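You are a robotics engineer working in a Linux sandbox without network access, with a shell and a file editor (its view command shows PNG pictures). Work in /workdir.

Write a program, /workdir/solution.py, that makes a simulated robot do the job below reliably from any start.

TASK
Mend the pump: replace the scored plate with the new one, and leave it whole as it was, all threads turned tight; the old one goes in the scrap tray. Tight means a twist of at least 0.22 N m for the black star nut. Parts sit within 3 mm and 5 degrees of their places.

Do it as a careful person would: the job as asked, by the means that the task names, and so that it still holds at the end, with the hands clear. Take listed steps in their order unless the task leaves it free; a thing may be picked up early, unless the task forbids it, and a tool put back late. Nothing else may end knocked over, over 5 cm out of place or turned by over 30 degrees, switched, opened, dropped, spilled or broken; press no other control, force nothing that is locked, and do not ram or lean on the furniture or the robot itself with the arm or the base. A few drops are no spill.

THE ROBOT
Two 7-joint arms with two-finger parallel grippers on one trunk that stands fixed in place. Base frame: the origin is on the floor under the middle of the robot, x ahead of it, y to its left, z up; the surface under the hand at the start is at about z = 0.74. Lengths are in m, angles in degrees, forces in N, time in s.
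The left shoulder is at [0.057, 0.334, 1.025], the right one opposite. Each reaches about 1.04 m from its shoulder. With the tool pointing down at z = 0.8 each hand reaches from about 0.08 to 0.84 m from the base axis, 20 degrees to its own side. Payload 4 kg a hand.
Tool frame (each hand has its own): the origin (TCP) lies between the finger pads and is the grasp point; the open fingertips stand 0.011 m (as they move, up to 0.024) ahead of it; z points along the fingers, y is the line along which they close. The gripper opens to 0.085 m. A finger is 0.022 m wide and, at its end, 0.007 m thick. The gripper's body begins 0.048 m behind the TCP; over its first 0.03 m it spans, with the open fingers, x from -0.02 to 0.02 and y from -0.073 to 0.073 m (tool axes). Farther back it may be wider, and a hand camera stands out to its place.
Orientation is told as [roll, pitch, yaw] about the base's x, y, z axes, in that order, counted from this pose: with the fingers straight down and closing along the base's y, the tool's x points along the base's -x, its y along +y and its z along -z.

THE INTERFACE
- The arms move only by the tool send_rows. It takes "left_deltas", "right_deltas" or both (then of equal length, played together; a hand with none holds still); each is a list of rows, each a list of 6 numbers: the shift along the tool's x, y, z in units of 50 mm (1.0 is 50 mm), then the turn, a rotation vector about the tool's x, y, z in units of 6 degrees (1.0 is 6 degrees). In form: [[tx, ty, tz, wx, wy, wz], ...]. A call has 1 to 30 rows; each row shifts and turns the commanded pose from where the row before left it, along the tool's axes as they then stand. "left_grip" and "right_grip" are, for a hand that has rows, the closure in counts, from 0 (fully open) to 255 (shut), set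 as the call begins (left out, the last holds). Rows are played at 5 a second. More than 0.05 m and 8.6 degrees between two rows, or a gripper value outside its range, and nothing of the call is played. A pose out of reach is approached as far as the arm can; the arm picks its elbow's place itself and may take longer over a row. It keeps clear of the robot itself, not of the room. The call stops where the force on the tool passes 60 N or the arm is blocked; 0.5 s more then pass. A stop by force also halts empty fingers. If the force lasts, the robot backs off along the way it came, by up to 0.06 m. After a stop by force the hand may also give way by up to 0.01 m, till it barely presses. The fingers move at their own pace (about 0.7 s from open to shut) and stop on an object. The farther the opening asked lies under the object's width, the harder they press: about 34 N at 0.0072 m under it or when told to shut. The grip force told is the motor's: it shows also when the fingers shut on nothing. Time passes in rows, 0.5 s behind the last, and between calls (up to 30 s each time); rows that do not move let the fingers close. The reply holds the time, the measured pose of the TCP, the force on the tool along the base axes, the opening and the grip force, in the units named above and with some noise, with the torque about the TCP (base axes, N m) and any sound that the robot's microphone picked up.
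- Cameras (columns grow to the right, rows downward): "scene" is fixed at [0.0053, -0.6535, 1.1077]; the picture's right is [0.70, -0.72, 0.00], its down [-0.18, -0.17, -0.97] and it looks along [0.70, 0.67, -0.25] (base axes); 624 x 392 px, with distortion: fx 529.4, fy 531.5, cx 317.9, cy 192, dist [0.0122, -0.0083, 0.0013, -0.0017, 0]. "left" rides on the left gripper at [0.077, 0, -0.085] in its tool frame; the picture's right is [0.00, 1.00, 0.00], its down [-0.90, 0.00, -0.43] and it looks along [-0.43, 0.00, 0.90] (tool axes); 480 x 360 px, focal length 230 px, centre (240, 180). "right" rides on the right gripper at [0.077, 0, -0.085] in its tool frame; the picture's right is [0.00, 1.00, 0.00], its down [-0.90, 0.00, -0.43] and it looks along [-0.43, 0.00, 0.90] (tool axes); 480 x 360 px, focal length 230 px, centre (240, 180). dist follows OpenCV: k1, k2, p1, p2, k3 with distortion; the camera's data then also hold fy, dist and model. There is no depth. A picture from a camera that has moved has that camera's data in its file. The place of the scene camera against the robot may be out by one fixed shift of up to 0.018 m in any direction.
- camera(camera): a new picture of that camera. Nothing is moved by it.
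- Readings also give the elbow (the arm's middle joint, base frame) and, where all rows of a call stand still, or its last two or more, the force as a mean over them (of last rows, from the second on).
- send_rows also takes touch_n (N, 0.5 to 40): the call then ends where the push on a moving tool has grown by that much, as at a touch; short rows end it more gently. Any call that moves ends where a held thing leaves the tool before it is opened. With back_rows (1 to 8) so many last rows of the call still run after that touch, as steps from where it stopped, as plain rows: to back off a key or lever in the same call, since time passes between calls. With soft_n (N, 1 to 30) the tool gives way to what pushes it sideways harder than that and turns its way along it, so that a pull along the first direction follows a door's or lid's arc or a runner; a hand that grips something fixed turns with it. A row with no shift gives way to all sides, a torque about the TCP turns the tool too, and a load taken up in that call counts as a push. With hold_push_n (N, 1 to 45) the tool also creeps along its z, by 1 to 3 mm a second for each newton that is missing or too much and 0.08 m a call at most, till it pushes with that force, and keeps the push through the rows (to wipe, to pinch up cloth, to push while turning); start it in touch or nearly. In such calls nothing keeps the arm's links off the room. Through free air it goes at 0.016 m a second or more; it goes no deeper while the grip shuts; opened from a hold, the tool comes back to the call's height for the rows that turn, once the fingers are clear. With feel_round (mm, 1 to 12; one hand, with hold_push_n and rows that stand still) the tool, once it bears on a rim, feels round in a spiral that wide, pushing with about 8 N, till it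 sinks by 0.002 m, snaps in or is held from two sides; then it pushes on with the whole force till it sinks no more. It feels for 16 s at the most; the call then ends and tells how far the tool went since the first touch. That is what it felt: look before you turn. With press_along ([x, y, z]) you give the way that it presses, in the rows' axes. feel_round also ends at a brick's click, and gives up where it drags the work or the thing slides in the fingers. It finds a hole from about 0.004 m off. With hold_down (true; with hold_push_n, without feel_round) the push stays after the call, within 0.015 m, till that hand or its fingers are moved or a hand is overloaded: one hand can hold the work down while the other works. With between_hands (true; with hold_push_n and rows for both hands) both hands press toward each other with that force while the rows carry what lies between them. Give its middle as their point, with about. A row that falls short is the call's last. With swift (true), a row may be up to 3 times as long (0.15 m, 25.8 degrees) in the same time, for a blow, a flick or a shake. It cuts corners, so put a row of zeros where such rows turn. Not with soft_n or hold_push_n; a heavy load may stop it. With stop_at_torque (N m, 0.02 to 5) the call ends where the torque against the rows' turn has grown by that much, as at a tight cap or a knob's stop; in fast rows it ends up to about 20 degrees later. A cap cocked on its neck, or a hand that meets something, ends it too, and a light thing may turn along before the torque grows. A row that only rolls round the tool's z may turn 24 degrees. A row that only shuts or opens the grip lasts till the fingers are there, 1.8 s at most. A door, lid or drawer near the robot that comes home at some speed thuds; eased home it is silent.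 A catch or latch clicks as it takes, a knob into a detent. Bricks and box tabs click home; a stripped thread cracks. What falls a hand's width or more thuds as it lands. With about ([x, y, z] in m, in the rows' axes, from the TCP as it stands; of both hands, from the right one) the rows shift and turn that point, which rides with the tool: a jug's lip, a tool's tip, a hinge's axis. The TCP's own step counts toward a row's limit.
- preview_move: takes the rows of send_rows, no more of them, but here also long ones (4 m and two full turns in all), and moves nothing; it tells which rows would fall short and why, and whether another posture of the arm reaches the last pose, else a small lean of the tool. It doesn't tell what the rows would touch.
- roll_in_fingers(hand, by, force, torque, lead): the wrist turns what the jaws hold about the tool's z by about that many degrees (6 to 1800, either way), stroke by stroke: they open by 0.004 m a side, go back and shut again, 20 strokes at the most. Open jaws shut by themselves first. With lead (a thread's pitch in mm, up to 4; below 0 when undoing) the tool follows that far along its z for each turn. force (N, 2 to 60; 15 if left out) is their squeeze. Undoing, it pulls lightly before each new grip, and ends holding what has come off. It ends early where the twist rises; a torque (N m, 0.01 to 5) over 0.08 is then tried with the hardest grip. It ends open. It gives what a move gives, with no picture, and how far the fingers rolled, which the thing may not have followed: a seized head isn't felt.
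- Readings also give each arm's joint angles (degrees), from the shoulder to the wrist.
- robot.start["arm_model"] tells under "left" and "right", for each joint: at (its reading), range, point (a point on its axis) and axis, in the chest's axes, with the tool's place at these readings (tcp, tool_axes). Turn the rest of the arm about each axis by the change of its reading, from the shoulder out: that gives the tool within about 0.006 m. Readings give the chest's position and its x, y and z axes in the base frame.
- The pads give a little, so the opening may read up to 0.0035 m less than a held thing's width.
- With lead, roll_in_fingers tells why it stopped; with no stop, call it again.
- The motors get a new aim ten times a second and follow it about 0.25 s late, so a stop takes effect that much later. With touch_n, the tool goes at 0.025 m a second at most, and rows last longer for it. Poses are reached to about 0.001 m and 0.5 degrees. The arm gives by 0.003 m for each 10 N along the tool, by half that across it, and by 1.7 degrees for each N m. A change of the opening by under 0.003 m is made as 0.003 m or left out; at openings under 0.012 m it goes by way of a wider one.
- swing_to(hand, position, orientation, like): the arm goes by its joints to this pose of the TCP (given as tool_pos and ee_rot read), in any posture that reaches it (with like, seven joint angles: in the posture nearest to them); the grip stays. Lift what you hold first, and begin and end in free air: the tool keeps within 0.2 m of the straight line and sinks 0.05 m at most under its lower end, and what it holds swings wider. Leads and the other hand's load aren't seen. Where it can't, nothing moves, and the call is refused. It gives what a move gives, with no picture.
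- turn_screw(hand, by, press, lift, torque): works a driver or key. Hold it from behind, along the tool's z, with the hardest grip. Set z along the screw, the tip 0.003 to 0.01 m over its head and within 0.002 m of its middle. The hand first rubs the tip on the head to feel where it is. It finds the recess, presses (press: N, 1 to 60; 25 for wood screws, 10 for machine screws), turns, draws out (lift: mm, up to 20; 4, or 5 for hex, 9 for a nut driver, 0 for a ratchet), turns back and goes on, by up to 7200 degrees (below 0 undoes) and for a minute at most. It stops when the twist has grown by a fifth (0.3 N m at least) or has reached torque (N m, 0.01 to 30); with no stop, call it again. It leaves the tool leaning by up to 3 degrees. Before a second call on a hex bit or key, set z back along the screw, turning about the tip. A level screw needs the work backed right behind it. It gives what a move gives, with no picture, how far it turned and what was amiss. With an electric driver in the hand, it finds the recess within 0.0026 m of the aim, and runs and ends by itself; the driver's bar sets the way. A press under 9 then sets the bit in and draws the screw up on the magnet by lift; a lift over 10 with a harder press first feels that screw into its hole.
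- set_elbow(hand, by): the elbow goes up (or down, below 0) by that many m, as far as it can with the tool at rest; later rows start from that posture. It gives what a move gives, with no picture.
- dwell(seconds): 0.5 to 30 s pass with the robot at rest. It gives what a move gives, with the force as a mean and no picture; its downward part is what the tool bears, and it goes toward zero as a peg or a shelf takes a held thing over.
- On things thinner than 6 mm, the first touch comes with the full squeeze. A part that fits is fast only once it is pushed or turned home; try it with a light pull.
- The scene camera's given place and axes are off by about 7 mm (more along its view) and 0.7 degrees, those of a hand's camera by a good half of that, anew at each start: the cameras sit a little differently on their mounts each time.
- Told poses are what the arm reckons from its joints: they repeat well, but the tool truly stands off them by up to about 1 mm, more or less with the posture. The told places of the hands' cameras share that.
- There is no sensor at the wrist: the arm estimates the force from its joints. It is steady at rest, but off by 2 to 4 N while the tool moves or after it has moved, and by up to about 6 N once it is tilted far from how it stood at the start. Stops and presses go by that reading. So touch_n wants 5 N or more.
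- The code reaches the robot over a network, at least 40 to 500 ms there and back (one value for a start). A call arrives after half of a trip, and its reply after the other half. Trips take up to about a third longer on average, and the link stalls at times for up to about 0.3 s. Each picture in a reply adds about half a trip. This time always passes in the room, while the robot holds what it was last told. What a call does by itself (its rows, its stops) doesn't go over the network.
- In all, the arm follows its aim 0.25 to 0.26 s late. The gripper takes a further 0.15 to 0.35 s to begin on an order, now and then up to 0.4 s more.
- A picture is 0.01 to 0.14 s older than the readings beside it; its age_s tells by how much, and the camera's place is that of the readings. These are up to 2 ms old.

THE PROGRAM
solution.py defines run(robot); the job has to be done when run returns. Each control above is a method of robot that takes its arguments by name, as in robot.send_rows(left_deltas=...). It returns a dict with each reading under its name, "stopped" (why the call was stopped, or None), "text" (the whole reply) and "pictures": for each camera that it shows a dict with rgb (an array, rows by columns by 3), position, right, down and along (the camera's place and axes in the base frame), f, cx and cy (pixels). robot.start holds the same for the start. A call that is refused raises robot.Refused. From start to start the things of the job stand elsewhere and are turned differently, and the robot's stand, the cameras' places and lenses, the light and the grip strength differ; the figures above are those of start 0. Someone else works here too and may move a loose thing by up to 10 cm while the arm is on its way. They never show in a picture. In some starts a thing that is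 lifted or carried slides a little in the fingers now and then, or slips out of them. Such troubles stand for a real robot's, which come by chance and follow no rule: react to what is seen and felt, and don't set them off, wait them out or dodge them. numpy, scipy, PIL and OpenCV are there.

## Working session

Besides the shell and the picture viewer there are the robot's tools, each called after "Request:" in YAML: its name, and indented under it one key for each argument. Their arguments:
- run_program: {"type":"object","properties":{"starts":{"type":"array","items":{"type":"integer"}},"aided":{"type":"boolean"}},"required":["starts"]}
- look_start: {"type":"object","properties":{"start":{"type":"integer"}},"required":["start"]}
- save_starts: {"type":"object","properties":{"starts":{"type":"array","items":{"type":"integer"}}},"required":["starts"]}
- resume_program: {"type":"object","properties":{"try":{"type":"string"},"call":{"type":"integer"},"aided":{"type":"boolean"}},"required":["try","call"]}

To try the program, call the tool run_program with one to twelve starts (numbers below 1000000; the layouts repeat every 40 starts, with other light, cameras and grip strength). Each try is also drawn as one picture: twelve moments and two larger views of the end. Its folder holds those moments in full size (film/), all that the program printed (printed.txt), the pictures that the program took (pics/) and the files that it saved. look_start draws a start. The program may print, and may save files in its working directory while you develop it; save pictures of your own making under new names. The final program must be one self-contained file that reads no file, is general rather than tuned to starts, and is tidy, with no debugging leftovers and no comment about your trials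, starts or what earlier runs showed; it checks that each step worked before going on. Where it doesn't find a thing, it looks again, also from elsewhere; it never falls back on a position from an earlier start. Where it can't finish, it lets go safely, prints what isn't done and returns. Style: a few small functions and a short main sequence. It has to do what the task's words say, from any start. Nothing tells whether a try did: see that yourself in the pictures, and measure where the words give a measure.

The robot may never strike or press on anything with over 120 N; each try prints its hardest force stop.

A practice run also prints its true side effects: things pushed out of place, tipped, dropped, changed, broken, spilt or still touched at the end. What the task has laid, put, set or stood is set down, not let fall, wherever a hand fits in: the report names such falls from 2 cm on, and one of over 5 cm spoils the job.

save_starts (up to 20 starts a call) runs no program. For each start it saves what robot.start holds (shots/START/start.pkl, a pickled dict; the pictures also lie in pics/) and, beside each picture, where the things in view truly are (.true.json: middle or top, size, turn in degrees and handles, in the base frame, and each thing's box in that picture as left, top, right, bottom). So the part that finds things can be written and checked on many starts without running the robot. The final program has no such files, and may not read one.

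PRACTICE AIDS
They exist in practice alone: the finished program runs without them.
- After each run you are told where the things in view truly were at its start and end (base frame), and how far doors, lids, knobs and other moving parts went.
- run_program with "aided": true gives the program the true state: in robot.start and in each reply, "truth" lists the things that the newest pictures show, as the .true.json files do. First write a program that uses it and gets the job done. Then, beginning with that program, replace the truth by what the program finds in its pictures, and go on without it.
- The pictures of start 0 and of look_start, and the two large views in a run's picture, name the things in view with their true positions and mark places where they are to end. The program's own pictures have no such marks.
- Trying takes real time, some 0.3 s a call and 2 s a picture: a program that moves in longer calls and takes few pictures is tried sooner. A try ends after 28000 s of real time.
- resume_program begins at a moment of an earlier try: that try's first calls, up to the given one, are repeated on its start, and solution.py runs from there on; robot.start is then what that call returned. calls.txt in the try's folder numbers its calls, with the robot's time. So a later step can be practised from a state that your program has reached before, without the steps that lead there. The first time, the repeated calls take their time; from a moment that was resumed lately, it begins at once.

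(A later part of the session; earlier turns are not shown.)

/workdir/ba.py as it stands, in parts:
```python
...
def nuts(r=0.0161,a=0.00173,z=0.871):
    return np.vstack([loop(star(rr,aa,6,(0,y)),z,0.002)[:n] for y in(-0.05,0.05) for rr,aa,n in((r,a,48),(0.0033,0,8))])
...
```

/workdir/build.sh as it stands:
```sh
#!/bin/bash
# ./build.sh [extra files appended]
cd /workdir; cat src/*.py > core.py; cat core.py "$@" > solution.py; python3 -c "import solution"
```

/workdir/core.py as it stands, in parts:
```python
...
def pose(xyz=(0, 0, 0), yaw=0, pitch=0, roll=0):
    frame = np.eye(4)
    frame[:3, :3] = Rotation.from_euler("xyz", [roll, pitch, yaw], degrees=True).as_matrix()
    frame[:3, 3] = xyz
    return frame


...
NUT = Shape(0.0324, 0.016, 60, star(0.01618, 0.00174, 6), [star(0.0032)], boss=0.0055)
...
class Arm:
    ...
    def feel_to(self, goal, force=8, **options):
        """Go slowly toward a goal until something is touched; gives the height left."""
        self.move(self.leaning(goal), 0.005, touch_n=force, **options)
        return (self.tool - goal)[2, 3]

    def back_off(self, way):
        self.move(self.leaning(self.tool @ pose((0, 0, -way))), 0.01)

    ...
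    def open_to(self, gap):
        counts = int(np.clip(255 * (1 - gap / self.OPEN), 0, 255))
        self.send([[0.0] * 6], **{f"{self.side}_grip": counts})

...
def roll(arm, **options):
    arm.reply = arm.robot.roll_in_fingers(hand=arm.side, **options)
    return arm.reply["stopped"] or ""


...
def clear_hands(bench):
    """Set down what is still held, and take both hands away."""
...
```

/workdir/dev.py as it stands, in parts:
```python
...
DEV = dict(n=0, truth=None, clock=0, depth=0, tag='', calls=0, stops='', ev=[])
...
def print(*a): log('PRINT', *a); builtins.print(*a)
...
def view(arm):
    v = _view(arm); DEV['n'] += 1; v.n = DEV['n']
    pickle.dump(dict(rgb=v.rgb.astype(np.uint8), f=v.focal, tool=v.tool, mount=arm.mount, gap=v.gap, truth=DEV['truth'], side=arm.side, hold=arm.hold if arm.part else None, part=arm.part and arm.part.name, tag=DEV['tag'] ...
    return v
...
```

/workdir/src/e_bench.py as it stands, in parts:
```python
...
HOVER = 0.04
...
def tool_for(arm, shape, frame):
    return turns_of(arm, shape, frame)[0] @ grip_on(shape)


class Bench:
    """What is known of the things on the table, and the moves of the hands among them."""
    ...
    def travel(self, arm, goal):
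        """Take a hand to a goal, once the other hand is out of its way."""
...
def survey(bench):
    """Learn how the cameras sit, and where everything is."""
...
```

```bash
cd /workdir && grep -n "log(" solution.py
```

```text
294:    return np.log((abs(red) + 3) / (abs(blue) + 3))
```

```bash
cd /workdir && cat runs/050_start4041/printed.txt | tail; tail -32 runs/050_start4041/calls.txt | cut -c1-200; grep -a "roll_in_fingers" runs/041_start31/log.txt | cut -c1-330
```

```text
Looking for the scored plate again: it slipped out of the fingers.
The pump is mended.
564 1514.9 s send_rows
565 1515.7 s send_rows
566 1516.4 s send_rows
567 1576.9 s roll_in_fingers
568 1637.3 s roll_in_fingers
569 1695.5 s roll_in_fingers
570 1720.8 s roll_in_fingers
571 1722.3 s send_rows
572 1723.7 s send_rows
573 1728.7 s send_rows
574 1729.7 s send_rows
575 1729.7 s camera
576 1731.4 s send_rows
577 1732.3 s send_rows
578 1732.4 s camera
579 1733.3 s send_rows
580 1737.9 s send_rows
581 1741.9 s send_rows
582 1742.8 s send_rows
583 1742.9 s camera
584 1744.5 s send_rows
585 1745.5 s send_rows
586 1745.6 s camera
587 1746.8 s send_rows
588 1748.3 s send_rows
589 1749.3 s send_rows
590 1749.4 s camera
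591 1751.0 s send_rows
592 1752.0 s send_rows
593 1752.1 s camera
594 1756.7 s send_rows
595 1757.9 s send_rows
[168 c71]     * roll_in_fingers {'hand': 'left', 'by': -1800, 'lead': -1, 'force': 30} {'fingers rolled': -810.0, 'strokes': 5}
[240 c72]     * roll_in_fingers {'hand': 'left', 'by': -1800, 'lead': -1, 'force': 30} {'fingers rolled': -720.0, 'strokes': 5}
[310 c73]     * roll_in_fingers {'hand': 'left', 'by': -1800, 'lead': -1, 'force': 30} {'stopped': 'it has come off its thread and is still held', 'fingers rolled': -720.0, 'strokes': 5}
[418 c98]     * roll_in_fingers {'hand': 'left', 'by': -1800, 'lead': -1, 'force': 30} {'fingers rolled': -830.0, 'strokes': 5}
[491 c99]     * roll_in_fingers {'hand': 'left', 'by': -1800, 'lead': -1, 'force': 30} {'fingers rolled': -720.0, 'strokes': 5}
[562 c100]     * roll_in_fingers {'hand': 'left', 'by': -1800, 'lead': -1, 'force': 30} {'stopped': 'it has come off its thread and is still held', 'fingers rolled': -710.0, 'strokes': 5}
[1146 c455]    * roll_in_fingers {'hand': 'left', 'by': 1800, 'lead': 1, 'force': 20, 'torque': 0.4} {'fingers rolled': 740.0, 'strokes': 5}
[1207 c456]    * roll_in_fingers {'hand': 'left', 'by': 1800, 'lead': 1, 'force': 20, 'torque': 0.4} {'fingers rolled': 720.0, 'strokes': 5}
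[1271 c457]    * roll_in_fingers {'hand': 'left', 'by': 1800, 'lead': 1, 'force': 20, 'torque': 0.4} {'stopped': 'the twist at the wrist rose to the torque asked for', 'fingers rolled': 552.0, 'strokes': 6}
[1283 c458]    * roll_in_fingers {'hand': 'left', 'by': 1800, 'lead': 1, 'force': 20, 'torque': 0.4} {'stopped': 'the twist at the wrist rose to the torque asked for', 'strokes': 2}
[1398 c495]    * roll_in_fingers {'hand': 'left', 'by': 1800, 'lead': 1, 'force': 20, 'torque': 0.4} {'fingers rolled': 740.0, 'strokes': 5}
[1460 c496]    * roll_in_fingers {'hand': 'left', 'by': 1800, 'lead': 1, 'force': 20, 'torque': 0.4} {'fingers rolled': 720.0, 'strokes': 5}
[1525 c497]    * roll_in_fingers {'hand': 'left', 'by': 1800, 'lead': 1, 'force': 20, 'torque': 0.4} {'stopped': 'the twist at the wrist rose to the torque asked for', 'fingers rolled': 553.0, 'strokes': 6}
[1537 c498]    * roll_in_fingers {'hand': 'left', 'by': 1800, 'lead': 1, 'force': 20, 'torque': 0.4} {'stopped': 'the twist at the wrist rose to the torque asked for', 'fingers rolled': 1.0, 'strokes': 2}
```

```bash
cd /workdir && cat > x_strip.py <<'E'


def _run(robot):
    bench = Bench(robot)
    survey(bench)
    nut = bench.nuts[1]; arm = nut.arm
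    tool = tool_for(arm, NUT, nut.pose)
    arm.open_to(0.048)
    bench.travel(arm, tool @ pose((0, 0, -HOVER)))
    arm.feel_to(tool)
    def yaw():
        arm.view()
        return [(t.get('turn'), t['centre']) for t in DEV['truth'] if 'nut' in t['name'] and 'centre' in t and abs(t['centre'][1] - nut.pose[1, 3]) < 0.01]
    print('start', yaw())
    for tq in (0.4, 0.55, 0.7, 1.0, 1.5):
        r = roll(arm, by=200, lead=1, force=20, torque=tq)
        print(tq, r[:50], arm.reply.get('fingers rolled'), arm.reply.get('heard'), yaw())
    arm.back_off(HOVER)
    clear_hands(bench)
E
./build.sh dev.py x_strip.py; python3 - <<'E'
import json,glob
f=sorted(glob.glob('/workdir/shots/*/pics/*.true.json'))[0]
print(open(f).read()[:600])
E
```

```text
{"time_s": 0.0, "things": [{"name": "new plate", "centre": [0.512, 0.179, 0.745], "size": [0.124, 0.054, 0.01], "yaw": 77.0, "tilt": 0, "foot_top_z": [0.74, 0.75], "box": [190, 152, 253, 187]}, {"name": "blue rotor", "centre": [0.69, 0.087, 0.834], "size": [0.04, 0.04, 0.017], "yaw": -90.0, "tilt": 0, "foot_top_z": [0.825, 0.842], "box": [165, 266, 185, 281]}, {"name": "blue rotor", "centre": [0.69, 0.053, 0.834], "size": [0.04, 0.04, 0.017], "yaw": -45.0, "tilt": 0, "foot_top_z": [0.825, 0.842], "box": [151, 266, 166, 279]}, {"name": "steel rotor housing", "centre": [0.69, 0.07, 0.834], "size
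```

```bash
cd /workdir && sed -i "s/t.get('turn')/t.get('yaw')/" x_strip.py && ./build.sh dev.py x_strip.py
```

```text
(no output)
```

Request:
run_program:
  starts: [4041,4039,4036,4042]
  aided: true

```text
start 4041: the program ran to its end; ended at 192 s after 82 calls; force stops 0; side effects: none; picture: runs/051_start4041/film.png
truly, at the start (base frame, m): new plate middle [0.451, 0.15, 0.745], turned -176.0 degrees; blue rotor middle [0.64, 0.037, 0.834], turned -90.0 degrees; blue rotor middle [0.64, 0.003, 0.834], turned -45.0 degrees; steel rotor housing middle [0.64, 0.02, 0.834], turned -90.0 degrees; clear pump cover middle [0.64, 0.02, 0.849], turned -90.0 degrees; black star nut middle [0.64, 0.07, 0.863], turned -90.0 degrees; black star nut middle [0.64, -0.03, 0.863], turned -90.0 degrees; scored plate middle [0.64, 0.02, 0.82], turned -90.0 degrees; pump scrap top [0.699, -0.233, 0.744], turned -50.0 degrees
truly, at the end (base frame, m): new plate middle [0.451, 0.15, 0.745], turned -176.0 degrees; blue rotor middle [0.64, 0.037, 0.834], turned -90.0 degrees; blue rotor middle [0.64, 0.003, 0.834], turned -45.0 degrees; steel rotor housing middle [0.64, 0.02, 0.834], turned -90.0 degrees; clear pump cover middle [0.64, 0.02, 0.849], turned -90.0 degrees; black star nut middle [0.64, 0.07, 0.863], turned -157.0 degrees; black star nut middle [0.64, -0.03, 0.863], turned -90.0 degrees; scored plate middle [0.64, 0.02, 0.82], turned -90.0 degrees; pump scrap top [0.699, -0.233, 0.744], turned -50.0 degrees; scrap tray middle [0.699, -0.233, 0.755], turned -50.0 degrees
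start [(-90.0, [0.64, 0.07, 0.863])]
0.4 the twist at the wrist rose to the torque asked fo 26.0 None [(-118.0, [0.64, 0.07, 0.863])]
0.55 the twist at the wrist rose to the torque asked fo 1.0 None [(-134.0, [0.64, 0.07, 0.863])]
0.7 the twist at the wrist rose to the torque asked fo 1.0 None [(-147.0, [0.64, 0.07, 0.863])]
1.0  200.0 None [(-154.0, [0.64, 0.07, 0.863])]
1.5  200.0 None [(-157.0, [0.64, 0.07, 0.863])]

start 4039: the program ran to its end; ended at 227 s after 79 calls; force stops 0; side effects: none; picture: runs/051_start4039/film.png
truly, at the start (base frame, m): new plate middle [0.666, 0.227, 0.745], turned 146.0 degrees; blue rotor middle [0.64, 0.087, 0.834], turned -90.0 degrees; blue rotor middle [0.64, 0.053, 0.834], turned -45.0 degrees; steel rotor housing middle [0.64, 0.07, 0.834], turned -90.0 degrees; clear pump cover middle [0.64, 0.07, 0.849], turned -90.0 degrees; black star nut middle [0.64, 0.12, 0.863], turned -90.0 degrees; black star nut middle [0.64, 0.02, 0.863], turned -90.0 degrees; scored plate middle [0.64, 0.07, 0.82], turned -90.0 degrees; pump scrap top [0.615, -0.168, 0.744], turned -89.0 degrees; scrap tray middle [0.615, -0.168, 0.755], turned -89.0 degrees
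truly, at the end (base frame, m): new plate middle [0.666, 0.227, 0.745], turned 146.0 degrees; blue rotor middle [0.64, 0.087, 0.834], turned -90.0 degrees; blue rotor middle [0.64, 0.053, 0.834], turned -45.0 degrees; steel rotor housing middle [0.64, 0.07, 0.834], turned -90.0 degrees; clear pump cover middle [0.64, 0.07, 0.849], turned -90.0 degrees; black star nut middle [0.64, 0.12, 0.863], turned -146.0 degrees; black star nut middle [0.64, 0.02, 0.863], turned -90.0 degrees; scored plate middle [0.64, 0.07, 0.82], turned -90.0 degrees; scrap tray middle [0.615, -0.168, 0.755], turned -89.0 degrees
start [(-90.0, [0.64, 0.12, 0.863])]
0.4 the twist at the wrist rose to the torque asked fo 27.0 None [(-122.0, [0.64, 0.12, 0.863])]
0.55 the twist at the wrist rose to the torque asked fo 58.0 None [(-140.0, [0.64, 0.12, 0.863])]
0.7 the twist at the wrist rose to the torque asked fo 1.0 None [(-142.0, [0.64, 0.12, 0.863])]
1.0  200.0 None [(-144.0, [0.64, 0.12, 0.863])]
1.5  200.0 None [(-146.0, [0.64, 0.12, 0.863])]

start 4036: the program ran to its end; ended at 212 s after 87 calls; force stops 0; side effects: none; picture: runs/051_start4036/film.png
truly, at the start (base frame, m): new plate middle [0.562, 0.235, 0.745], turned -12.0 degrees; blue rotor middle [0.64, 0.137, 0.834], turned -90.0 degrees; blue rotor middle [0.64, 0.103, 0.834], turned -45.0 degrees; steel rotor housing middle [0.64, 0.12, 0.834], turned -90.0 degrees; clear pump cover middle [0.64, 0.12, 0.849], turned -90.0 degrees; black star nut middle [0.64, 0.17, 0.863], turned -90.0 degrees; black star nut middle [0.64, 0.07, 0.863], turned -90.0 degrees; scored plate middle [0.64, 0.12, 0.82], turned -90.0 degrees; pump scrap top [0.69, -0.186, 0.744], turned -120.0 degrees; scrap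 tray middle [0.69, -0.186, 0.755], turned -120.0 degrees; batter pump leaflet middle [0.832, 0.183, 0.873], turned -85.0 degrees
truly, at the end (base frame, m): new plate middle [0.562, 0.235, 0.745], turned -12.0 degrees; blue rotor middle [0.64, 0.137, 0.834], turned -90.0 degrees; blue rotor middle [0.64, 0.103, 0.834], turned -45.0 degrees; steel rotor housing middle [0.64, 0.12, 0.834], turned -90.0 degrees; clear pump cover middle [0.64, 0.12, 0.849], turned -90.0 degrees; black star nut middle [0.64, 0.17, 0.863], turned -151.0 degrees; black star nut middle [0.64, 0.07, 0.863], turned -90.0 degrees; scored plate middle [0.64, 0.12, 0.82], turned -90.0 degrees; pump scrap top [0.69, -0.186, 0.744], turned -120.0 degrees; scrap tray middle [0.69, -0.186, 0.755], turned -120.0 degrees
start [(-90.0, [0.64, 0.17, 0.863])]
0.4 the twist at the wrist rose to the torque asked fo 27.0 None [(-121.0, [0.64, 0.17, 0.863])]
0.55 the twist at the wrist rose to the torque asked fo 53.0 None [(-137.0, [0.64, 0.17, 0.863])]
0.7 the twist at the wrist rose to the torque asked fo 1.0 None [(-143.0, [0.64, 0.17, 0.863])]
1.0  200.0 None [(-148.0, [0.64, 0.17, 0.863])]
1.5  200.0 None [(-151.0, [0.64, 0.17, 0.863])]

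start 4042: the program ran to its end; ended at 205 s after 79 calls; force stops 0; side effects: none; picture: runs/051_start4042/film.png
truly, at the start (base frame, m): new plate middle [0.62, 0.239, 0.745], turned 157.0 degrees; blue rotor middle [0.64, 0.037, 0.834], turned -90.0 degrees; blue rotor middle [0.64, 0.003, 0.834], turned -45.0 degrees; steel rotor housing middle [0.64, 0.02, 0.834], turned -90.0 degrees; clear pump cover middle [0.64, 0.02, 0.849], turned -90.0 degrees; black star nut middle [0.64, 0.07, 0.863], turned -90.0 degrees; black star nut middle [0.64, -0.03, 0.863], turned -90.0 degrees; scored plate middle [0.64, 0.02, 0.82], turned -90.0 degrees; pump scrap top [0.588, -0.23, 0.744], turned -124.0 degrees; scrap tray middle [0.588, -0.23, 0.755], turned -124.0 degrees
truly, at the end (base frame, m): new plate middle [0.62, 0.239, 0.745], turned 157.0 degrees; blue rotor middle [0.64, 0.037, 0.834], turned -90.0 degrees; blue rotor middle [0.64, 0.003, 0.834], turned -45.0 degrees; steel rotor housing middle [0.64, 0.02, 0.834], turned -90.0 degrees; clear pump cover middle [0.64, 0.02, 0.849], turned -90.0 degrees; black star nut middle [0.64, 0.07, 0.863], turned -145.0 degrees; black star nut middle [0.64, -0.03, 0.863], turned -90.0 degrees; scored plate middle [0.64, 0.02, 0.82], turned -90.0 degrees; pump scrap top [0.588, -0.23, 0.744], turned -124.0 degrees; scrap tray middle [0.588, -0.23, 0.755], turned -124.0 degrees
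start [(-90.0, [0.64, 0.07, 0.863])]
0.4 the twist at the wrist rose to the torque asked fo 62.0 None [(-127.0, [0.64, 0.07, 0.863])]
0.55 the twist at the wrist rose to the torque asked fo 1.0 None [(-134.0, [0.64, 0.07, 0.863])]
0.7 the twist at the wrist rose to the torque asked fo 1.0 None [(-140.0, [0.64, 0.07, 0.863])]
1.0  200.0 None [(-144.0, [0.64, 0.07, 0.863])]
1.5  200.0 None [(-145.0, [0.64, 0.07, 0.863])]
```

```bash
cd /workdir && ./build.sh && cmp solution.py old/solution_run050.py && echo same
```

```text
same
```

Request:
run_program:
  starts: [5008,5009,5010,5011,5012,5013,5014,5015,5016,5017,5018,5019]

```text
start 5008: the program ran to its end; ended at 1721 s after 636 calls; force stops 0; side effects: none; picture: runs/052_start5008/film.png
truly, at the start (base frame, m): new plate middle [0.579, 0.208, 0.745], turned 38.0 degrees; blue rotor middle [0.69, 0.087, 0.834], turned -90.0 degrees; blue rotor middle [0.69, 0.053, 0.834], turned -45.0 degrees; steel rotor housing middle [0.69, 0.07, 0.834], turned -90.0 degrees; clear pump cover middle [0.69, 0.07, 0.849], turned -90.0 degrees; black star nut middle [0.69, 0.12, 0.863], turned -90.0 degrees; black star nut middle [0.69, 0.02, 0.863], turned -90.0 degrees; scored plate middle [0.69, 0.07, 0.82], turned -90.0 degrees; pump scrap top [0.651, -0.164, 0.744], turned -81.0 degrees; scrap tray middle [0.651, -0.164, 0.755], turned -81.0 degrees
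truly, at the end (base frame, m): new plate middle [0.69, 0.071, 0.82], turned 90.0 degrees; blue rotor middle [0.69, 0.087, 0.834], turned -90.0 degrees; blue rotor middle [0.69, 0.053, 0.834], turned -45.0 degrees; steel rotor housing middle [0.691, 0.07, 0.834], turned -90.0 degrees; clear pump cover middle [0.69, 0.071, 0.849], turned -90.0 degrees; black star nut middle [0.69, 0.12, 0.863], turned 113.0 degrees; black star nut middle [0.69, 0.02, 0.863], turned 40.0 degrees; scored plate middle [0.651, -0.166, 0.749], turned -80.0 degrees; scrap tray middle [0.651, -0.164, 0.755], turned -81.0 degrees
Looking for the scored plate again: it slipped out of the fingers.
Looking for the star nut again: it slipped out of the fingers.
The pump is mended.

start 5009: the program ran to its end; ended at 1533 s after 482 calls; force stops 0; side effects: none; picture: runs/052_start5009/film.png
truly, at the start (base frame, m): new plate middle [0.671, 0.218, 0.745], turned 174.0 degrees; blue rotor middle [0.64, -0.013, 0.834], turned -90.0 degrees; blue rotor middle [0.64, -0.047, 0.834], turned -45.0 degrees; steel rotor housing middle [0.64, -0.03, 0.834], turned -90.0 degrees; clear pump cover middle [0.64, -0.03, 0.849], turned -90.0 degrees; black star nut middle [0.64, 0.02, 0.863], turned -90.0 degrees; black star nut middle [0.64, -0.08, 0.863], turned -90.0 degrees; scored plate middle [0.64, -0.03, 0.82], turned -90.0 degrees; pump scrap top [0.603, -0.286, 0.744], turned -75.0 degrees; scrap tray middle [0.603, -0.286, 0.755], turned -75.0 degrees
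truly, at the end (base frame, m): new plate middle [0.641, -0.029, 0.82], turned -90.0 degrees; blue rotor middle [0.64, -0.012, 0.834], turned -90.0 degrees; blue rotor middle [0.64, -0.047, 0.834], turned -45.0 degrees; steel rotor housing middle [0.641, -0.03, 0.834], turned -90.0 degrees; clear pump cover middle [0.64, -0.029, 0.849], turned -90.0 degrees; black star nut middle [0.64, 0.02, 0.863], turned 38.0 degrees; black star nut middle [0.64, -0.08, 0.863], turned -142.0 degrees; scored plate middle [0.605, -0.286, 0.749], turned -75.0 degrees; pump scrap top [0.603, -0.286, 0.744], turned -75.0 degrees; scrap tray middle [0.603, -0.286, 0.755], turned -75.0 degrees
The pump is mended.

start 5010: the program ran to its end; ended at 1774 s after 642 calls; force stops 0; side effects: none; picture: runs/052_start5010/film.png
truly, at the start (base frame, m): new plate middle [0.572, 0.244, 0.745], turned -180.0 degrees; blue rotor middle [0.64, 0.037, 0.834], turned -90.0 degrees; blue rotor middle [0.64, 0.003, 0.834], turned -45.0 degrees; steel rotor housing middle [0.64, 0.02, 0.834], turned -90.0 degrees; clear pump cover middle [0.64, 0.02, 0.849], turned -90.0 degrees; black star nut middle [0.64, 0.07, 0.863], turned -90.0 degrees; black star nut middle [0.64, -0.03, 0.863], turned -90.0 degrees; scored plate middle [0.64, 0.02, 0.82], turned -90.0 degrees; pump scrap top [0.669, -0.249, 0.744], turned -58.0 degrees; scrap tray middle [0.669, -0.249, 0.755], turned -58.0 degrees
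truly, at the end (base frame, m): new plate middle [0.64, 0.02, 0.82], turned -89.0 degrees; blue rotor middle [0.64, 0.037, 0.834], turned -90.0 degrees; blue rotor middle [0.639, 0.003, 0.834], turned -45.0 degrees; steel rotor housing middle [0.64, 0.021, 0.834], turned -90.0 degrees; clear pump cover middle [0.64, 0.021, 0.849], turned -90.0 degrees; black star nut middle [0.64, 0.07, 0.863], turned 120.0 degrees; black star nut middle [0.64, -0.03, 0.863], turned 37.0 degrees; scored plate middle [0.668, -0.249, 0.749], turned -58.0 degrees; pump scrap top [0.669, -0.249, 0.744], turned -58.0 degrees; scrap tray middle [0.669, -0.249, 0.755], turned -58.0 degrees
Looking for the star nut again: it slipped out of the fingers.
Looking for the rotor housing again: it slipped out of the fingers.
Looking for the rotor housing again: it slipped out of the fingers.
Looking for the star nut again: it is not where it was.
The pump is mended.

start 5011: the program ran to its end; ended at 1684 s after 498 calls; force stops 0; side effects: none; picture: runs/052_start5011/film.png
truly, at the start (base frame, m): new plate middle [0.644, 0.202, 0.745], turned -160.0 degrees; blue rotor middle [0.64, 0.037, 0.834], turned -90.0 degrees; blue rotor middle [0.64, 0.003, 0.834], turned -45.0 degrees; steel rotor housing middle [0.64, 0.02, 0.834], turned -90.0 degrees; clear pump cover middle [0.64, 0.02, 0.849], turned -90.0 degrees; black star nut middle [0.64, 0.07, 0.863], turned -90.0 degrees; black star nut middle [0.64, -0.03, 0.863], turned -90.0 degrees; scored plate middle [0.64, 0.02, 0.82], turned -90.0 degrees; pump scrap top [0.793, -0.243, 0.744], turned -99.0 degrees; batter pump leaflet middle [0.866, 0.085, 0.873], turned -90.0 degrees
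truly, at the end (base frame, m): new plate middle [0.64, 0.021, 0.82], turned -90.0 degrees; blue rotor middle [0.64, 0.037, 0.834], turned -90.0 degrees; blue rotor middle [0.64, 0.003, 0.834], turned -45.0 degrees; steel rotor housing middle [0.64, 0.02, 0.834], turned -90.0 degrees; clear pump cover middle [0.64, 0.02, 0.849], turned -90.0 degrees; black star nut middle [0.64, 0.07, 0.863], turned 47.0 degrees; black star nut middle [0.64, -0.03, 0.863], turned 109.0 degrees; scored plate middle [0.795, -0.245, 0.749], turned -99.0 degrees; pump scrap top [0.793, -0.243, 0.744], turned -99.0 degrees
Looking for the star nut again: it is not where it was.
The pump is mended.

start 5012: the program ran to its end; ended at 2735 s after 983 calls; force stops 0; side effects: none; picture: runs/052_start5012/film.png
truly, at the start (base frame, m): new plate middle [0.499, 0.09, 0.745], turned 116.0 degrees; blue rotor middle [0.64, -0.013, 0.834], turned -90.0 degrees; blue rotor middle [0.64, -0.047, 0.834], turned -45.0 degrees; steel rotor housing middle [0.64, -0.03, 0.834], turned -90.0 degrees; clear pump cover middle [0.64, -0.03, 0.849], turned -90.0 degrees; black star nut middle [0.64, 0.02, 0.863], turned -90.0 degrees; black star nut middle [0.64, -0.08, 0.863], turned -90.0 degrees; scored plate middle [0.64, -0.03, 0.82], turned -90.0 degrees; pump scrap top [0.554, -0.301, 0.744], turned -54.0 degrees; scrap tray middle [0.554, -0.301, 0.755], turned -54.0 degrees
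truly, at the end (base frame, m): new plate middle [0.641, -0.03, 0.82], turned 90.0 degrees; blue rotor middle [0.64, -0.012, 0.834], turned -90.0 degrees; blue rotor middle [0.639, -0.047, 0.834], turned -45.0 degrees; steel rotor housing middle [0.64, -0.029, 0.834], turned -90.0 degrees; clear pump cover middle [0.64, -0.029, 0.849], turned -90.0 degrees; black star nut middle [0.64, 0.02, 0.863], turned 26.0 degrees; black star nut middle [0.64, -0.08, 0.863], turned -148.0 degrees; scored plate middle [0.556, -0.301, 0.749], turned -54.0 degrees; pump scrap top [0.554, -0.301, 0.744], turned -54.0 degrees; scrap tray middle [0.554, -0.301, 0.755], turned -54.0 degrees
Looking for the clear cover again: it slipped out of the fingers.
Looking for the clear cover again: it is not where it was.
Looking for the clear cover again: it is not where it was.
Looking for the clear cover again: it is not where it was.
Looking for the clear cover again: it is not where it was.
Looking for the clear cover again: it is not where it was.
The pump is mended.

start 5013: the program ran to its end; ended at 1564 s after 500 calls; force stops 0; side effects: none; picture: runs/052_start5013/film.png
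truly, at the start (base frame, m): new plate middle [0.719, 0.177, 0.745], turned -42.0 degrees; blue rotor middle [0.69, -0.013, 0.834], turned -90.0 degrees; blue rotor middle [0.69, -0.047, 0.834], turned -45.0 degrees; steel rotor housing middle [0.69, -0.03, 0.834], turned -90.0 degrees; clear pump cover middle [0.69, -0.03, 0.849], turned -90.0 degrees; black star nut middle [0.69, 0.02, 0.863], turned -90.0 degrees; black star nut middle [0.69, -0.08, 0.863], turned -90.0 degrees; scored plate middle [0.69, -0.03, 0.82], turned -90.0 degrees; pump scrap top [0.66, -0.294, 0.744], turned -59.0 degrees; scrap tray middle [0.66, -0.294, 0.755], turned -59.0 degrees
truly, at the end (base frame, m): new plate middle [0.69, -0.03, 0.82], turned -90.0 degrees; blue rotor middle [0.69, -0.013, 0.834], turned -90.0 degrees; blue rotor middle [0.69, -0.047, 0.834], turned -45.0 degrees; steel rotor housing middle [0.69, -0.03, 0.834], turned -89.0 degrees; clear pump cover middle [0.69, -0.03, 0.849], turned -90.0 degrees; black star nut middle [0.69, 0.02, 0.863], turned 59.0 degrees; black star nut middle [0.69, -0.08, 0.863], turned -136.0 degrees; scored plate middle [0.661, -0.296, 0.749], turned -58.0 degrees; pump scrap top [0.66, -0.294, 0.744], turned -59.0 degrees; scrap tray middle [0.66, -0.294, 0.755], turned -59.0 degrees
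The pump is mended.

start 5014: the program ran to its end; ended at 1574 s after 503 calls; force stops 0; side effects: none; picture: runs/052_start5014/film.png
truly, at the start (base frame, m): new plate middle [0.722, 0.091, 0.745], turned -13.0 degrees; blue rotor middle [0.69, -0.013, 0.834], turned -90.0 degrees; blue rotor middle [0.69, -0.047, 0.834], turned -45.0 degrees; steel rotor housing middle [0.69, -0.03, 0.834], turned -90.0 degrees; clear pump cover middle [0.69, -0.03, 0.849], turned -90.0 degrees; black star nut middle [0.69, 0.02, 0.863], turned -90.0 degrees; black star nut middle [0.69, -0.08, 0.863], turned -90.0 degrees; scored plate middle [0.69, -0.03, 0.82], turned -90.0 degrees; pump scrap top [0.724, -0.313, 0.744], turned -68.0 degrees
truly, at the end (base frame, m): new plate middle [0.691, -0.03, 0.82], turned 90.0 degrees; blue rotor middle [0.69, -0.013, 0.834], turned -90.0 degrees; blue rotor middle [0.69, -0.047, 0.834], turned -45.0 degrees; steel rotor housing middle [0.69, -0.03, 0.834], turned -90.0 degrees; clear pump cover middle [0.689, -0.03, 0.849], turned -90.0 degrees; black star nut middle [0.69, 0.02, 0.863], turned 45.0 degrees; black star nut middle [0.69, -0.08, 0.863], turned -137.0 degrees; scored plate middle [0.725, -0.312, 0.749], turned -68.0 degrees; pump scrap top [0.724, -0.313, 0.744], turned -68.0 degrees; scrap tray middle [0.724, -0.313, 0.755], turned -68.0 degrees
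The pump is mended.

start 5015: the program ran to its end; ended at 1529 s after 499 calls; force stops 0; side effects: none; picture: runs/052_start5015/film.png
truly, at the start (base frame, m): new plate middle [0.768, 0.236, 0.745], turned -66.0 degrees; blue rotor middle [0.69, 0.087, 0.834], turned -90.0 degrees; blue rotor middle [0.69, 0.053, 0.834], turned -45.0 degrees; steel rotor housing middle [0.69, 0.07, 0.834], turned -90.0 degrees; clear pump cover middle [0.69, 0.07, 0.849], turned -90.0 degrees; black star nut middle [0.69, 0.12, 0.863], turned -90.0 degrees; black star nut middle [0.69, 0.02, 0.863], turned -90.0 degrees; scored plate middle [0.69, 0.07, 0.82], turned -90.0 degrees; pump scrap top [0.643, -0.21, 0.744], turned -101.0 degrees; scrap tray middle [0.643, -0.21, 0.755], turned -101.0 degrees
truly, at the end (base frame, m): new plate middle [0.69, 0.07, 0.82], turned -90.0 degrees; blue rotor middle [0.69, 0.087, 0.834], turned -90.0 degrees; blue rotor middle [0.69, 0.053, 0.834], turned -45.0 degrees; steel rotor housing middle [0.691, 0.07, 0.834], turned -90.0 degrees; clear pump cover middle [0.69, 0.07, 0.849], turned -90.0 degrees; black star nut middle [0.69, 0.12, 0.863], turned 48.0 degrees; black star nut middle [0.69, 0.02, 0.863], turned 141.0 degrees; scored plate middle [0.642, -0.211, 0.749], turned -101.0 degrees; pump scrap top [0.643, -0.21, 0.744], turned -101.0 degrees; scrap tray middle [0.643, -0.21, 0.755], turned -101.0 degrees
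The pump is mended.

start 5016: the program ran to its end; ended at 1523 s after 482 calls; force stops 0; side effects: none; picture: runs/052_start5016/film.png
truly, at the start (base frame, m): new plate middle [0.644, 0.113, 0.745], turned 37.0 degrees; blue rotor middle [0.64, -0.013, 0.834], turned -90.0 degrees; blue rotor middle [0.64, -0.047, 0.834], turned -45.0 degrees; steel rotor housing middle [0.64, -0.03, 0.834], turned -90.0 degrees; clear pump cover middle [0.64, -0.03, 0.849], turned -90.0 degrees; black star nut middle [0.64, 0.02, 0.863], turned -90.0 degrees; black star nut middle [0.64, -0.08, 0.863], turned -90.0 degrees; scored plate middle [0.64, -0.03, 0.82], turned -90.0 degrees; pump scrap top [0.579, -0.315, 0.744], turned -74.0 degrees; scrap tray middle [0.579, -0.315, 0.755], turned -74.0 degrees
truly, at the end (base frame, m): new plate middle [0.64, -0.03, 0.82], turned 90.0 degrees; blue rotor middle [0.64, -0.012, 0.834], turned -90.0 degrees; blue rotor middle [0.64, -0.046, 0.834], turned -46.0 degrees; steel rotor housing middle [0.64, -0.03, 0.834], turned -90.0 degrees; clear pump cover middle [0.64, -0.03, 0.849], turned -90.0 degrees; black star nut middle [0.64, 0.02, 0.863], turned 47.0 degrees; black star nut middle [0.64, -0.08, 0.863], turned -141.0 degrees; scored plate middle [0.578, -0.316, 0.749], turned -74.0 degrees; pump scrap top [0.579, -0.315, 0.744], turned -74.0 degrees; scrap tray middle [0.579, -0.315, 0.755], turned -74.0 degrees
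The pump is mended.

start 5017: the program ran to its end; ended at 1707 s after 524 calls; force stops 0; side effects: none; picture: runs/052_start5017/film.png
truly, at the start (base frame, m): new plate middle [0.491, 0.179, 0.745], turned 39.0 degrees; blue rotor middle [0.64, 0.137, 0.834], turned -90.0 degrees; blue rotor middle [0.64, 0.103, 0.834], turned -45.0 degrees; steel rotor housing middle [0.64, 0.12, 0.834], turned -90.0 degrees; clear pump cover middle [0.64, 0.12, 0.849], turned -90.0 degrees; black star nut middle [0.64, 0.17, 0.863], turned -90.0 degrees; black star nut middle [0.64, 0.07, 0.863], turned -90.0 degrees; scored plate middle [0.64, 0.12, 0.82], turned -90.0 degrees; pump scrap top [0.655, -0.18, 0.744], turned -62.0 degrees; scrap tray middle [0.655, -0.18, 0.755], turned -62.0 degrees
truly, at the end (base frame, m): new plate middle [0.64, 0.121, 0.82], turned 90.0 degrees; blue rotor middle [0.64, 0.137, 0.834], turned -90.0 degrees; blue rotor middle [0.64, 0.103, 0.834], turned -45.0 degrees; steel rotor housing middle [0.64, 0.121, 0.834], turned -90.0 degrees; clear pump cover middle [0.64, 0.12, 0.849], turned -90.0 degrees; black star nut middle [0.64, 0.17, 0.863], turned 32.0 degrees; black star nut middle [0.64, 0.07, 0.863], turned 36.0 degrees; scored plate middle [0.657, -0.18, 0.749], turned -61.0 degrees; pump scrap top [0.655, -0.18, 0.744], turned -62.0 degrees; scrap tray middle [0.655, -0.18, 0.755], turned -62.0 degrees
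Looking for the rotor again: it is not where it was.
The pump is mended.

start 5018: the program ran to its end; ended at 1593 s after 525 calls; force stops 0; side effects: none; picture: runs/052_start5018/film.png
truly, at the start (base frame, m): new plate middle [0.572, 0.215, 0.745], turned 47.0 degrees; blue rotor middle [0.64, 0.037, 0.834], turned -90.0 degrees; blue rotor middle [0.64, 0.003, 0.834], turned -45.0 degrees; steel rotor housing middle [0.64, 0.02, 0.834], turned -90.0 degrees; clear pump cover middle [0.64, 0.02, 0.849], turned -90.0 degrees; black star nut middle [0.64, 0.07, 0.863], turned -90.0 degrees; black star nut middle [0.64, -0.03, 0.863], turned -90.0 degrees; scored plate middle [0.64, 0.02, 0.82], turned -90.0 degrees; pump scrap top [0.646, -0.229, 0.744], turned -90.0 degrees; scrap tray middle [0.646, -0.229, 0.755], turned -90.0 degrees
truly, at the end (base frame, m): new plate middle [0.64, 0.021, 0.82], turned 90.0 degrees; blue rotor middle [0.64, 0.037, 0.834], turned -90.0 degrees; blue rotor middle [0.641, 0.003, 0.834], turned -45.0 degrees; steel rotor housing middle [0.64, 0.02, 0.834], turned -90.0 degrees; clear pump cover middle [0.64, 0.02, 0.849], turned -90.0 degrees; black star nut middle [0.64, 0.07, 0.863], turned 52.0 degrees; black star nut middle [0.64, -0.03, 0.863], turned 50.0 degrees; scored plate middle [0.648, -0.216, 0.749], turned -90.0 degrees; pump scrap top [0.646, -0.229, 0.744], turned -90.0 degrees; scrap tray middle [0.646, -0.229, 0.755], turned -90.0 degrees
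Looking for the star nut again: it slipped out of the fingers.
The pump is mended.

start 5019: the program ran to its end; ended at 1707 s after 561 calls; force stops 1, the hardest at 60 N; side effects: none; picture: runs/052_start5019/film.png
truly, at the start (base frame, m): new plate middle [0.64, 0.292, 0.745], turned -146.0 degrees; blue rotor middle [0.64, 0.037, 0.834], turned -90.0 degrees; blue rotor middle [0.64, 0.003, 0.834], turned -45.0 degrees; steel rotor housing middle [0.64, 0.02, 0.834], turned -90.0 degrees; clear pump cover middle [0.64, 0.02, 0.849], turned -90.0 degrees; black star nut middle [0.64, 0.07, 0.863], turned -90.0 degrees; black star nut middle [0.64, -0.03, 0.863], turned -90.0 degrees; scored plate middle [0.64, 0.02, 0.82], turned -90.0 degrees; pump scrap top [0.642, -0.259, 0.744], turned -119.0 degrees; scrap tray middle [0.642, -0.259, 0.755], turned -119.0 degrees
truly, at the end (base frame, m): new plate middle [0.639, 0.02, 0.82], turned -90.0 degrees; blue rotor middle [0.64, 0.037, 0.834], turned -90.0 degrees; blue rotor middle [0.64, 0.003, 0.834], turned -45.0 degrees; steel rotor housing middle [0.64, 0.02, 0.834], turned -90.0 degrees; clear pump cover middle [0.64, 0.02, 0.849], turned -90.0 degrees; black star nut middle [0.64, 0.07, 0.863], turned 41.0 degrees; black star nut middle [0.64, -0.03, 0.863], turned 43.0 degrees; scored plate middle [0.639, -0.258, 0.749], turned -120.0 degrees; pump scrap top [0.641, -0.259, 0.744], turned -120.0 degrees; scrap tray middle [0.641, -0.259, 0.755], turned -120.0 degrees
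Looking for the scored plate again: it slipped out of the fingers.
Looking for the new plate again: it slipped out of the fingers.
The pump is mended.
```

```bash
cd /workdir; cat mt.py; ls runs/052_start5012/pics | wc -l; grep -n camera runs/052_start5012/calls.txt | awk '{printf "%s:%s ", $1, $2}' | sed 's/[0-9]*:\([0-9]*\):/\1@/g' | cut -c1-2500; echo; grep -v "send_rows\|camera" runs/052_start5012/calls.txt | tr '\n' ';'; echo; grep -v "send_rows$\|camera$" runs/052_start5019/calls.txt | tr '\n' ';'
```

```text
import sys, glob
from PIL import Image, ImageDraw
run, out, cols, *ns = sys.argv[1:]; cols = int(cols)
W = Image.new('RGB', (480 * cols, 360 * ((len(ns) + cols - 1) // cols)))
for i, n in enumerate(ns):
    im = Image.open(glob.glob(f'runs/{run}/pics/{n}_*.png')[0]).convert('RGB'); ImageDraw.Draw(im).text((4, 4), n, fill='red')
    W.paste(im, (i % cols * 480, i // cols * 360))
W.save(out)
414
4@6.5 7@8.8 10@11.0 16@20.4 19@22.7 22@25.1 26@32.9 30@38.8 33@41.4 37@46.3 41@54.4 44@57.1 49@66.6 54@74.5 58@79.9 61@82.5 65@87.6 68@90.4 82@336.4 90@350.8 93@353.4 110@598.6 117@609.8 120@612.4 134@636.2 138@643.0 143@657.5 146@660.2 151@672.5 155@680.9 159@687.9 163@694.8 168@706.5 174@716.7 178@725.1 182@733.5 186@740.5 190@747.4 195@758.6 198@761.2 202@795.8 205@798.5 209@834.9 212@837.5 216@849.5 219@852.2 224@860.2 228@867.1 232@875.5 236@883.1 240@891.5 243@894.1 247@900.8 251@907.3 256@919.2 261@927.1 265@935.2 269@943.0 273@950.1 277@956.8 282@968.7 285@971.4 289@984.4 292@987.1 297@995.2 301@1001.9 305@1010.0 309@1017.9 313@1024.7 317@1031.9 322@1043.4 326@1052.3 330@1060.7 334@1068.9 338@1076.0 342@1082.7 347@1094.0 350@1096.6 354@1131.2 357@1133.9 361@1148.7 364@1151.4 369@1159.6 373@1166.6 377@1173.9 381@1182.0 384@1184.7 388@1190.1 392@1198.4 396@1205.6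 401@1217.4 405@1224.7 409@1232.9 413@1241.2 417@1248.4 421@1255.7 426@1267.3 429@1270.0 433@1304.6 436@1307.2 440@1322.3 443@1325.0 448@1333.1 452@1339.9 456@1347.0 460@1355.4 464@1363.8 468@1371.2 473@1383.1 477@1390.0 481@1398.4 485@1406.9 489@1414.0 493@1421.6 498@1433.5 501@1436.1 505@1470.7 508@1473.4 512@1489.2 515@1491.8 520@1499.9 524@1507.4 528@1516.0 532@1524.4 536@1531.4 540@1538.5 545@1550.5 549@1557.4 553@1565.8 557@1574.1 561@1581.3 565@1588.6 570@1600.1 573@1602.7 577@1637.3 580@1640.0 584@1676.4 587@1679.0 591@1713.6 594@1716.3 598@1750.9 601@1753.5 605@1791.6 608@1794.2 612@1808.4 615@1811.0 625@1826.0 632@1837.6 635@1840.3 645@1856.7 652@1867.7 655@1870.3 659@1873.6 662@1876.2 672@1890.1 679@1900.2 682@1902.9 692@1917.0 700@1932.0 703@1934.7 713@1950.4 720@1960.7 723@1963.3 727@1966.9 730@1969.5 735@1979.1 738@1981.8 748@1995.2 759@2011.4 762@2014.1 766@2019.5 769@2022.1 779@2035.7 789@2048.1 792@2050.7 796@2055.7 799@2058.3 809@2072.7 820@2103.3 823@2106.0 827@2112.5 830@2115.2 840@2130.4 850@2143.4 853@2146.0 857@2152.7 860@2155.3 870@2170.6 880@2182.4 883@2185.2 888@2195.4 891@2198.1 901@2211.6 922@2449.7 925@2452.4 930@2462.2 933@2464.8 943@2479.1 963@2709.9 966@2712.6 971@2721.6 974@2724.3 978@2727.7 981@2730.4 

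12 14.9 s set_elbow;50 69.9 s set_elbow;73 162.4 s roll_in_fingers;74 236.3 s roll_in_fingers;75 308.6 s roll_in_fingers;76 328.2 s roll_in_fingers;98 432.3 s roll_in_fingers;99 504.7 s roll_in_fingers;100 575.2 s roll_in_fingers;105 589.8 s set_elbow;107 594.0 s set_elbow;169 711.4 s set_elbow;257 922.9 s set_elbow;914 2310.2 s roll_in_fingers;915 2372.8 s roll_in_fingers;916 2428.4 s roll_in_fingers;917 2440.7 s roll_in_fingers;955 2560.0 s roll_in_fingers;956 2620.7 s roll_in_fingers;957 2690.4 s roll_in_fingers;958 2702.8 s roll_in_fingers;
26 38.6 s set_elbow;68 172.2 s roll_in_fingers;69 247.6 s roll_in_fingers;70 319.2 s roll_in_fingers;75 336.1 s set_elbow;77 342.0 s set_elbow;95 433.4 s roll_in_fingers;96 506.8 s roll_in_fingers;97 577.4 s roll_in_fingers;102 593.3 s set_elbow;237 818.3 s set_elbow;493 1270.3 s roll_in_fingers;494 1330.8 s roll_in_fingers;495 1396.5 s roll_in_fingers;496 1408.4 s roll_in_fingers;533 1528.4 s roll_in_fingers;534 1588.8 s roll_in_fingers;535 1654.2 s roll_in_fingers;536 1667.9 s roll_in_fingers;
```

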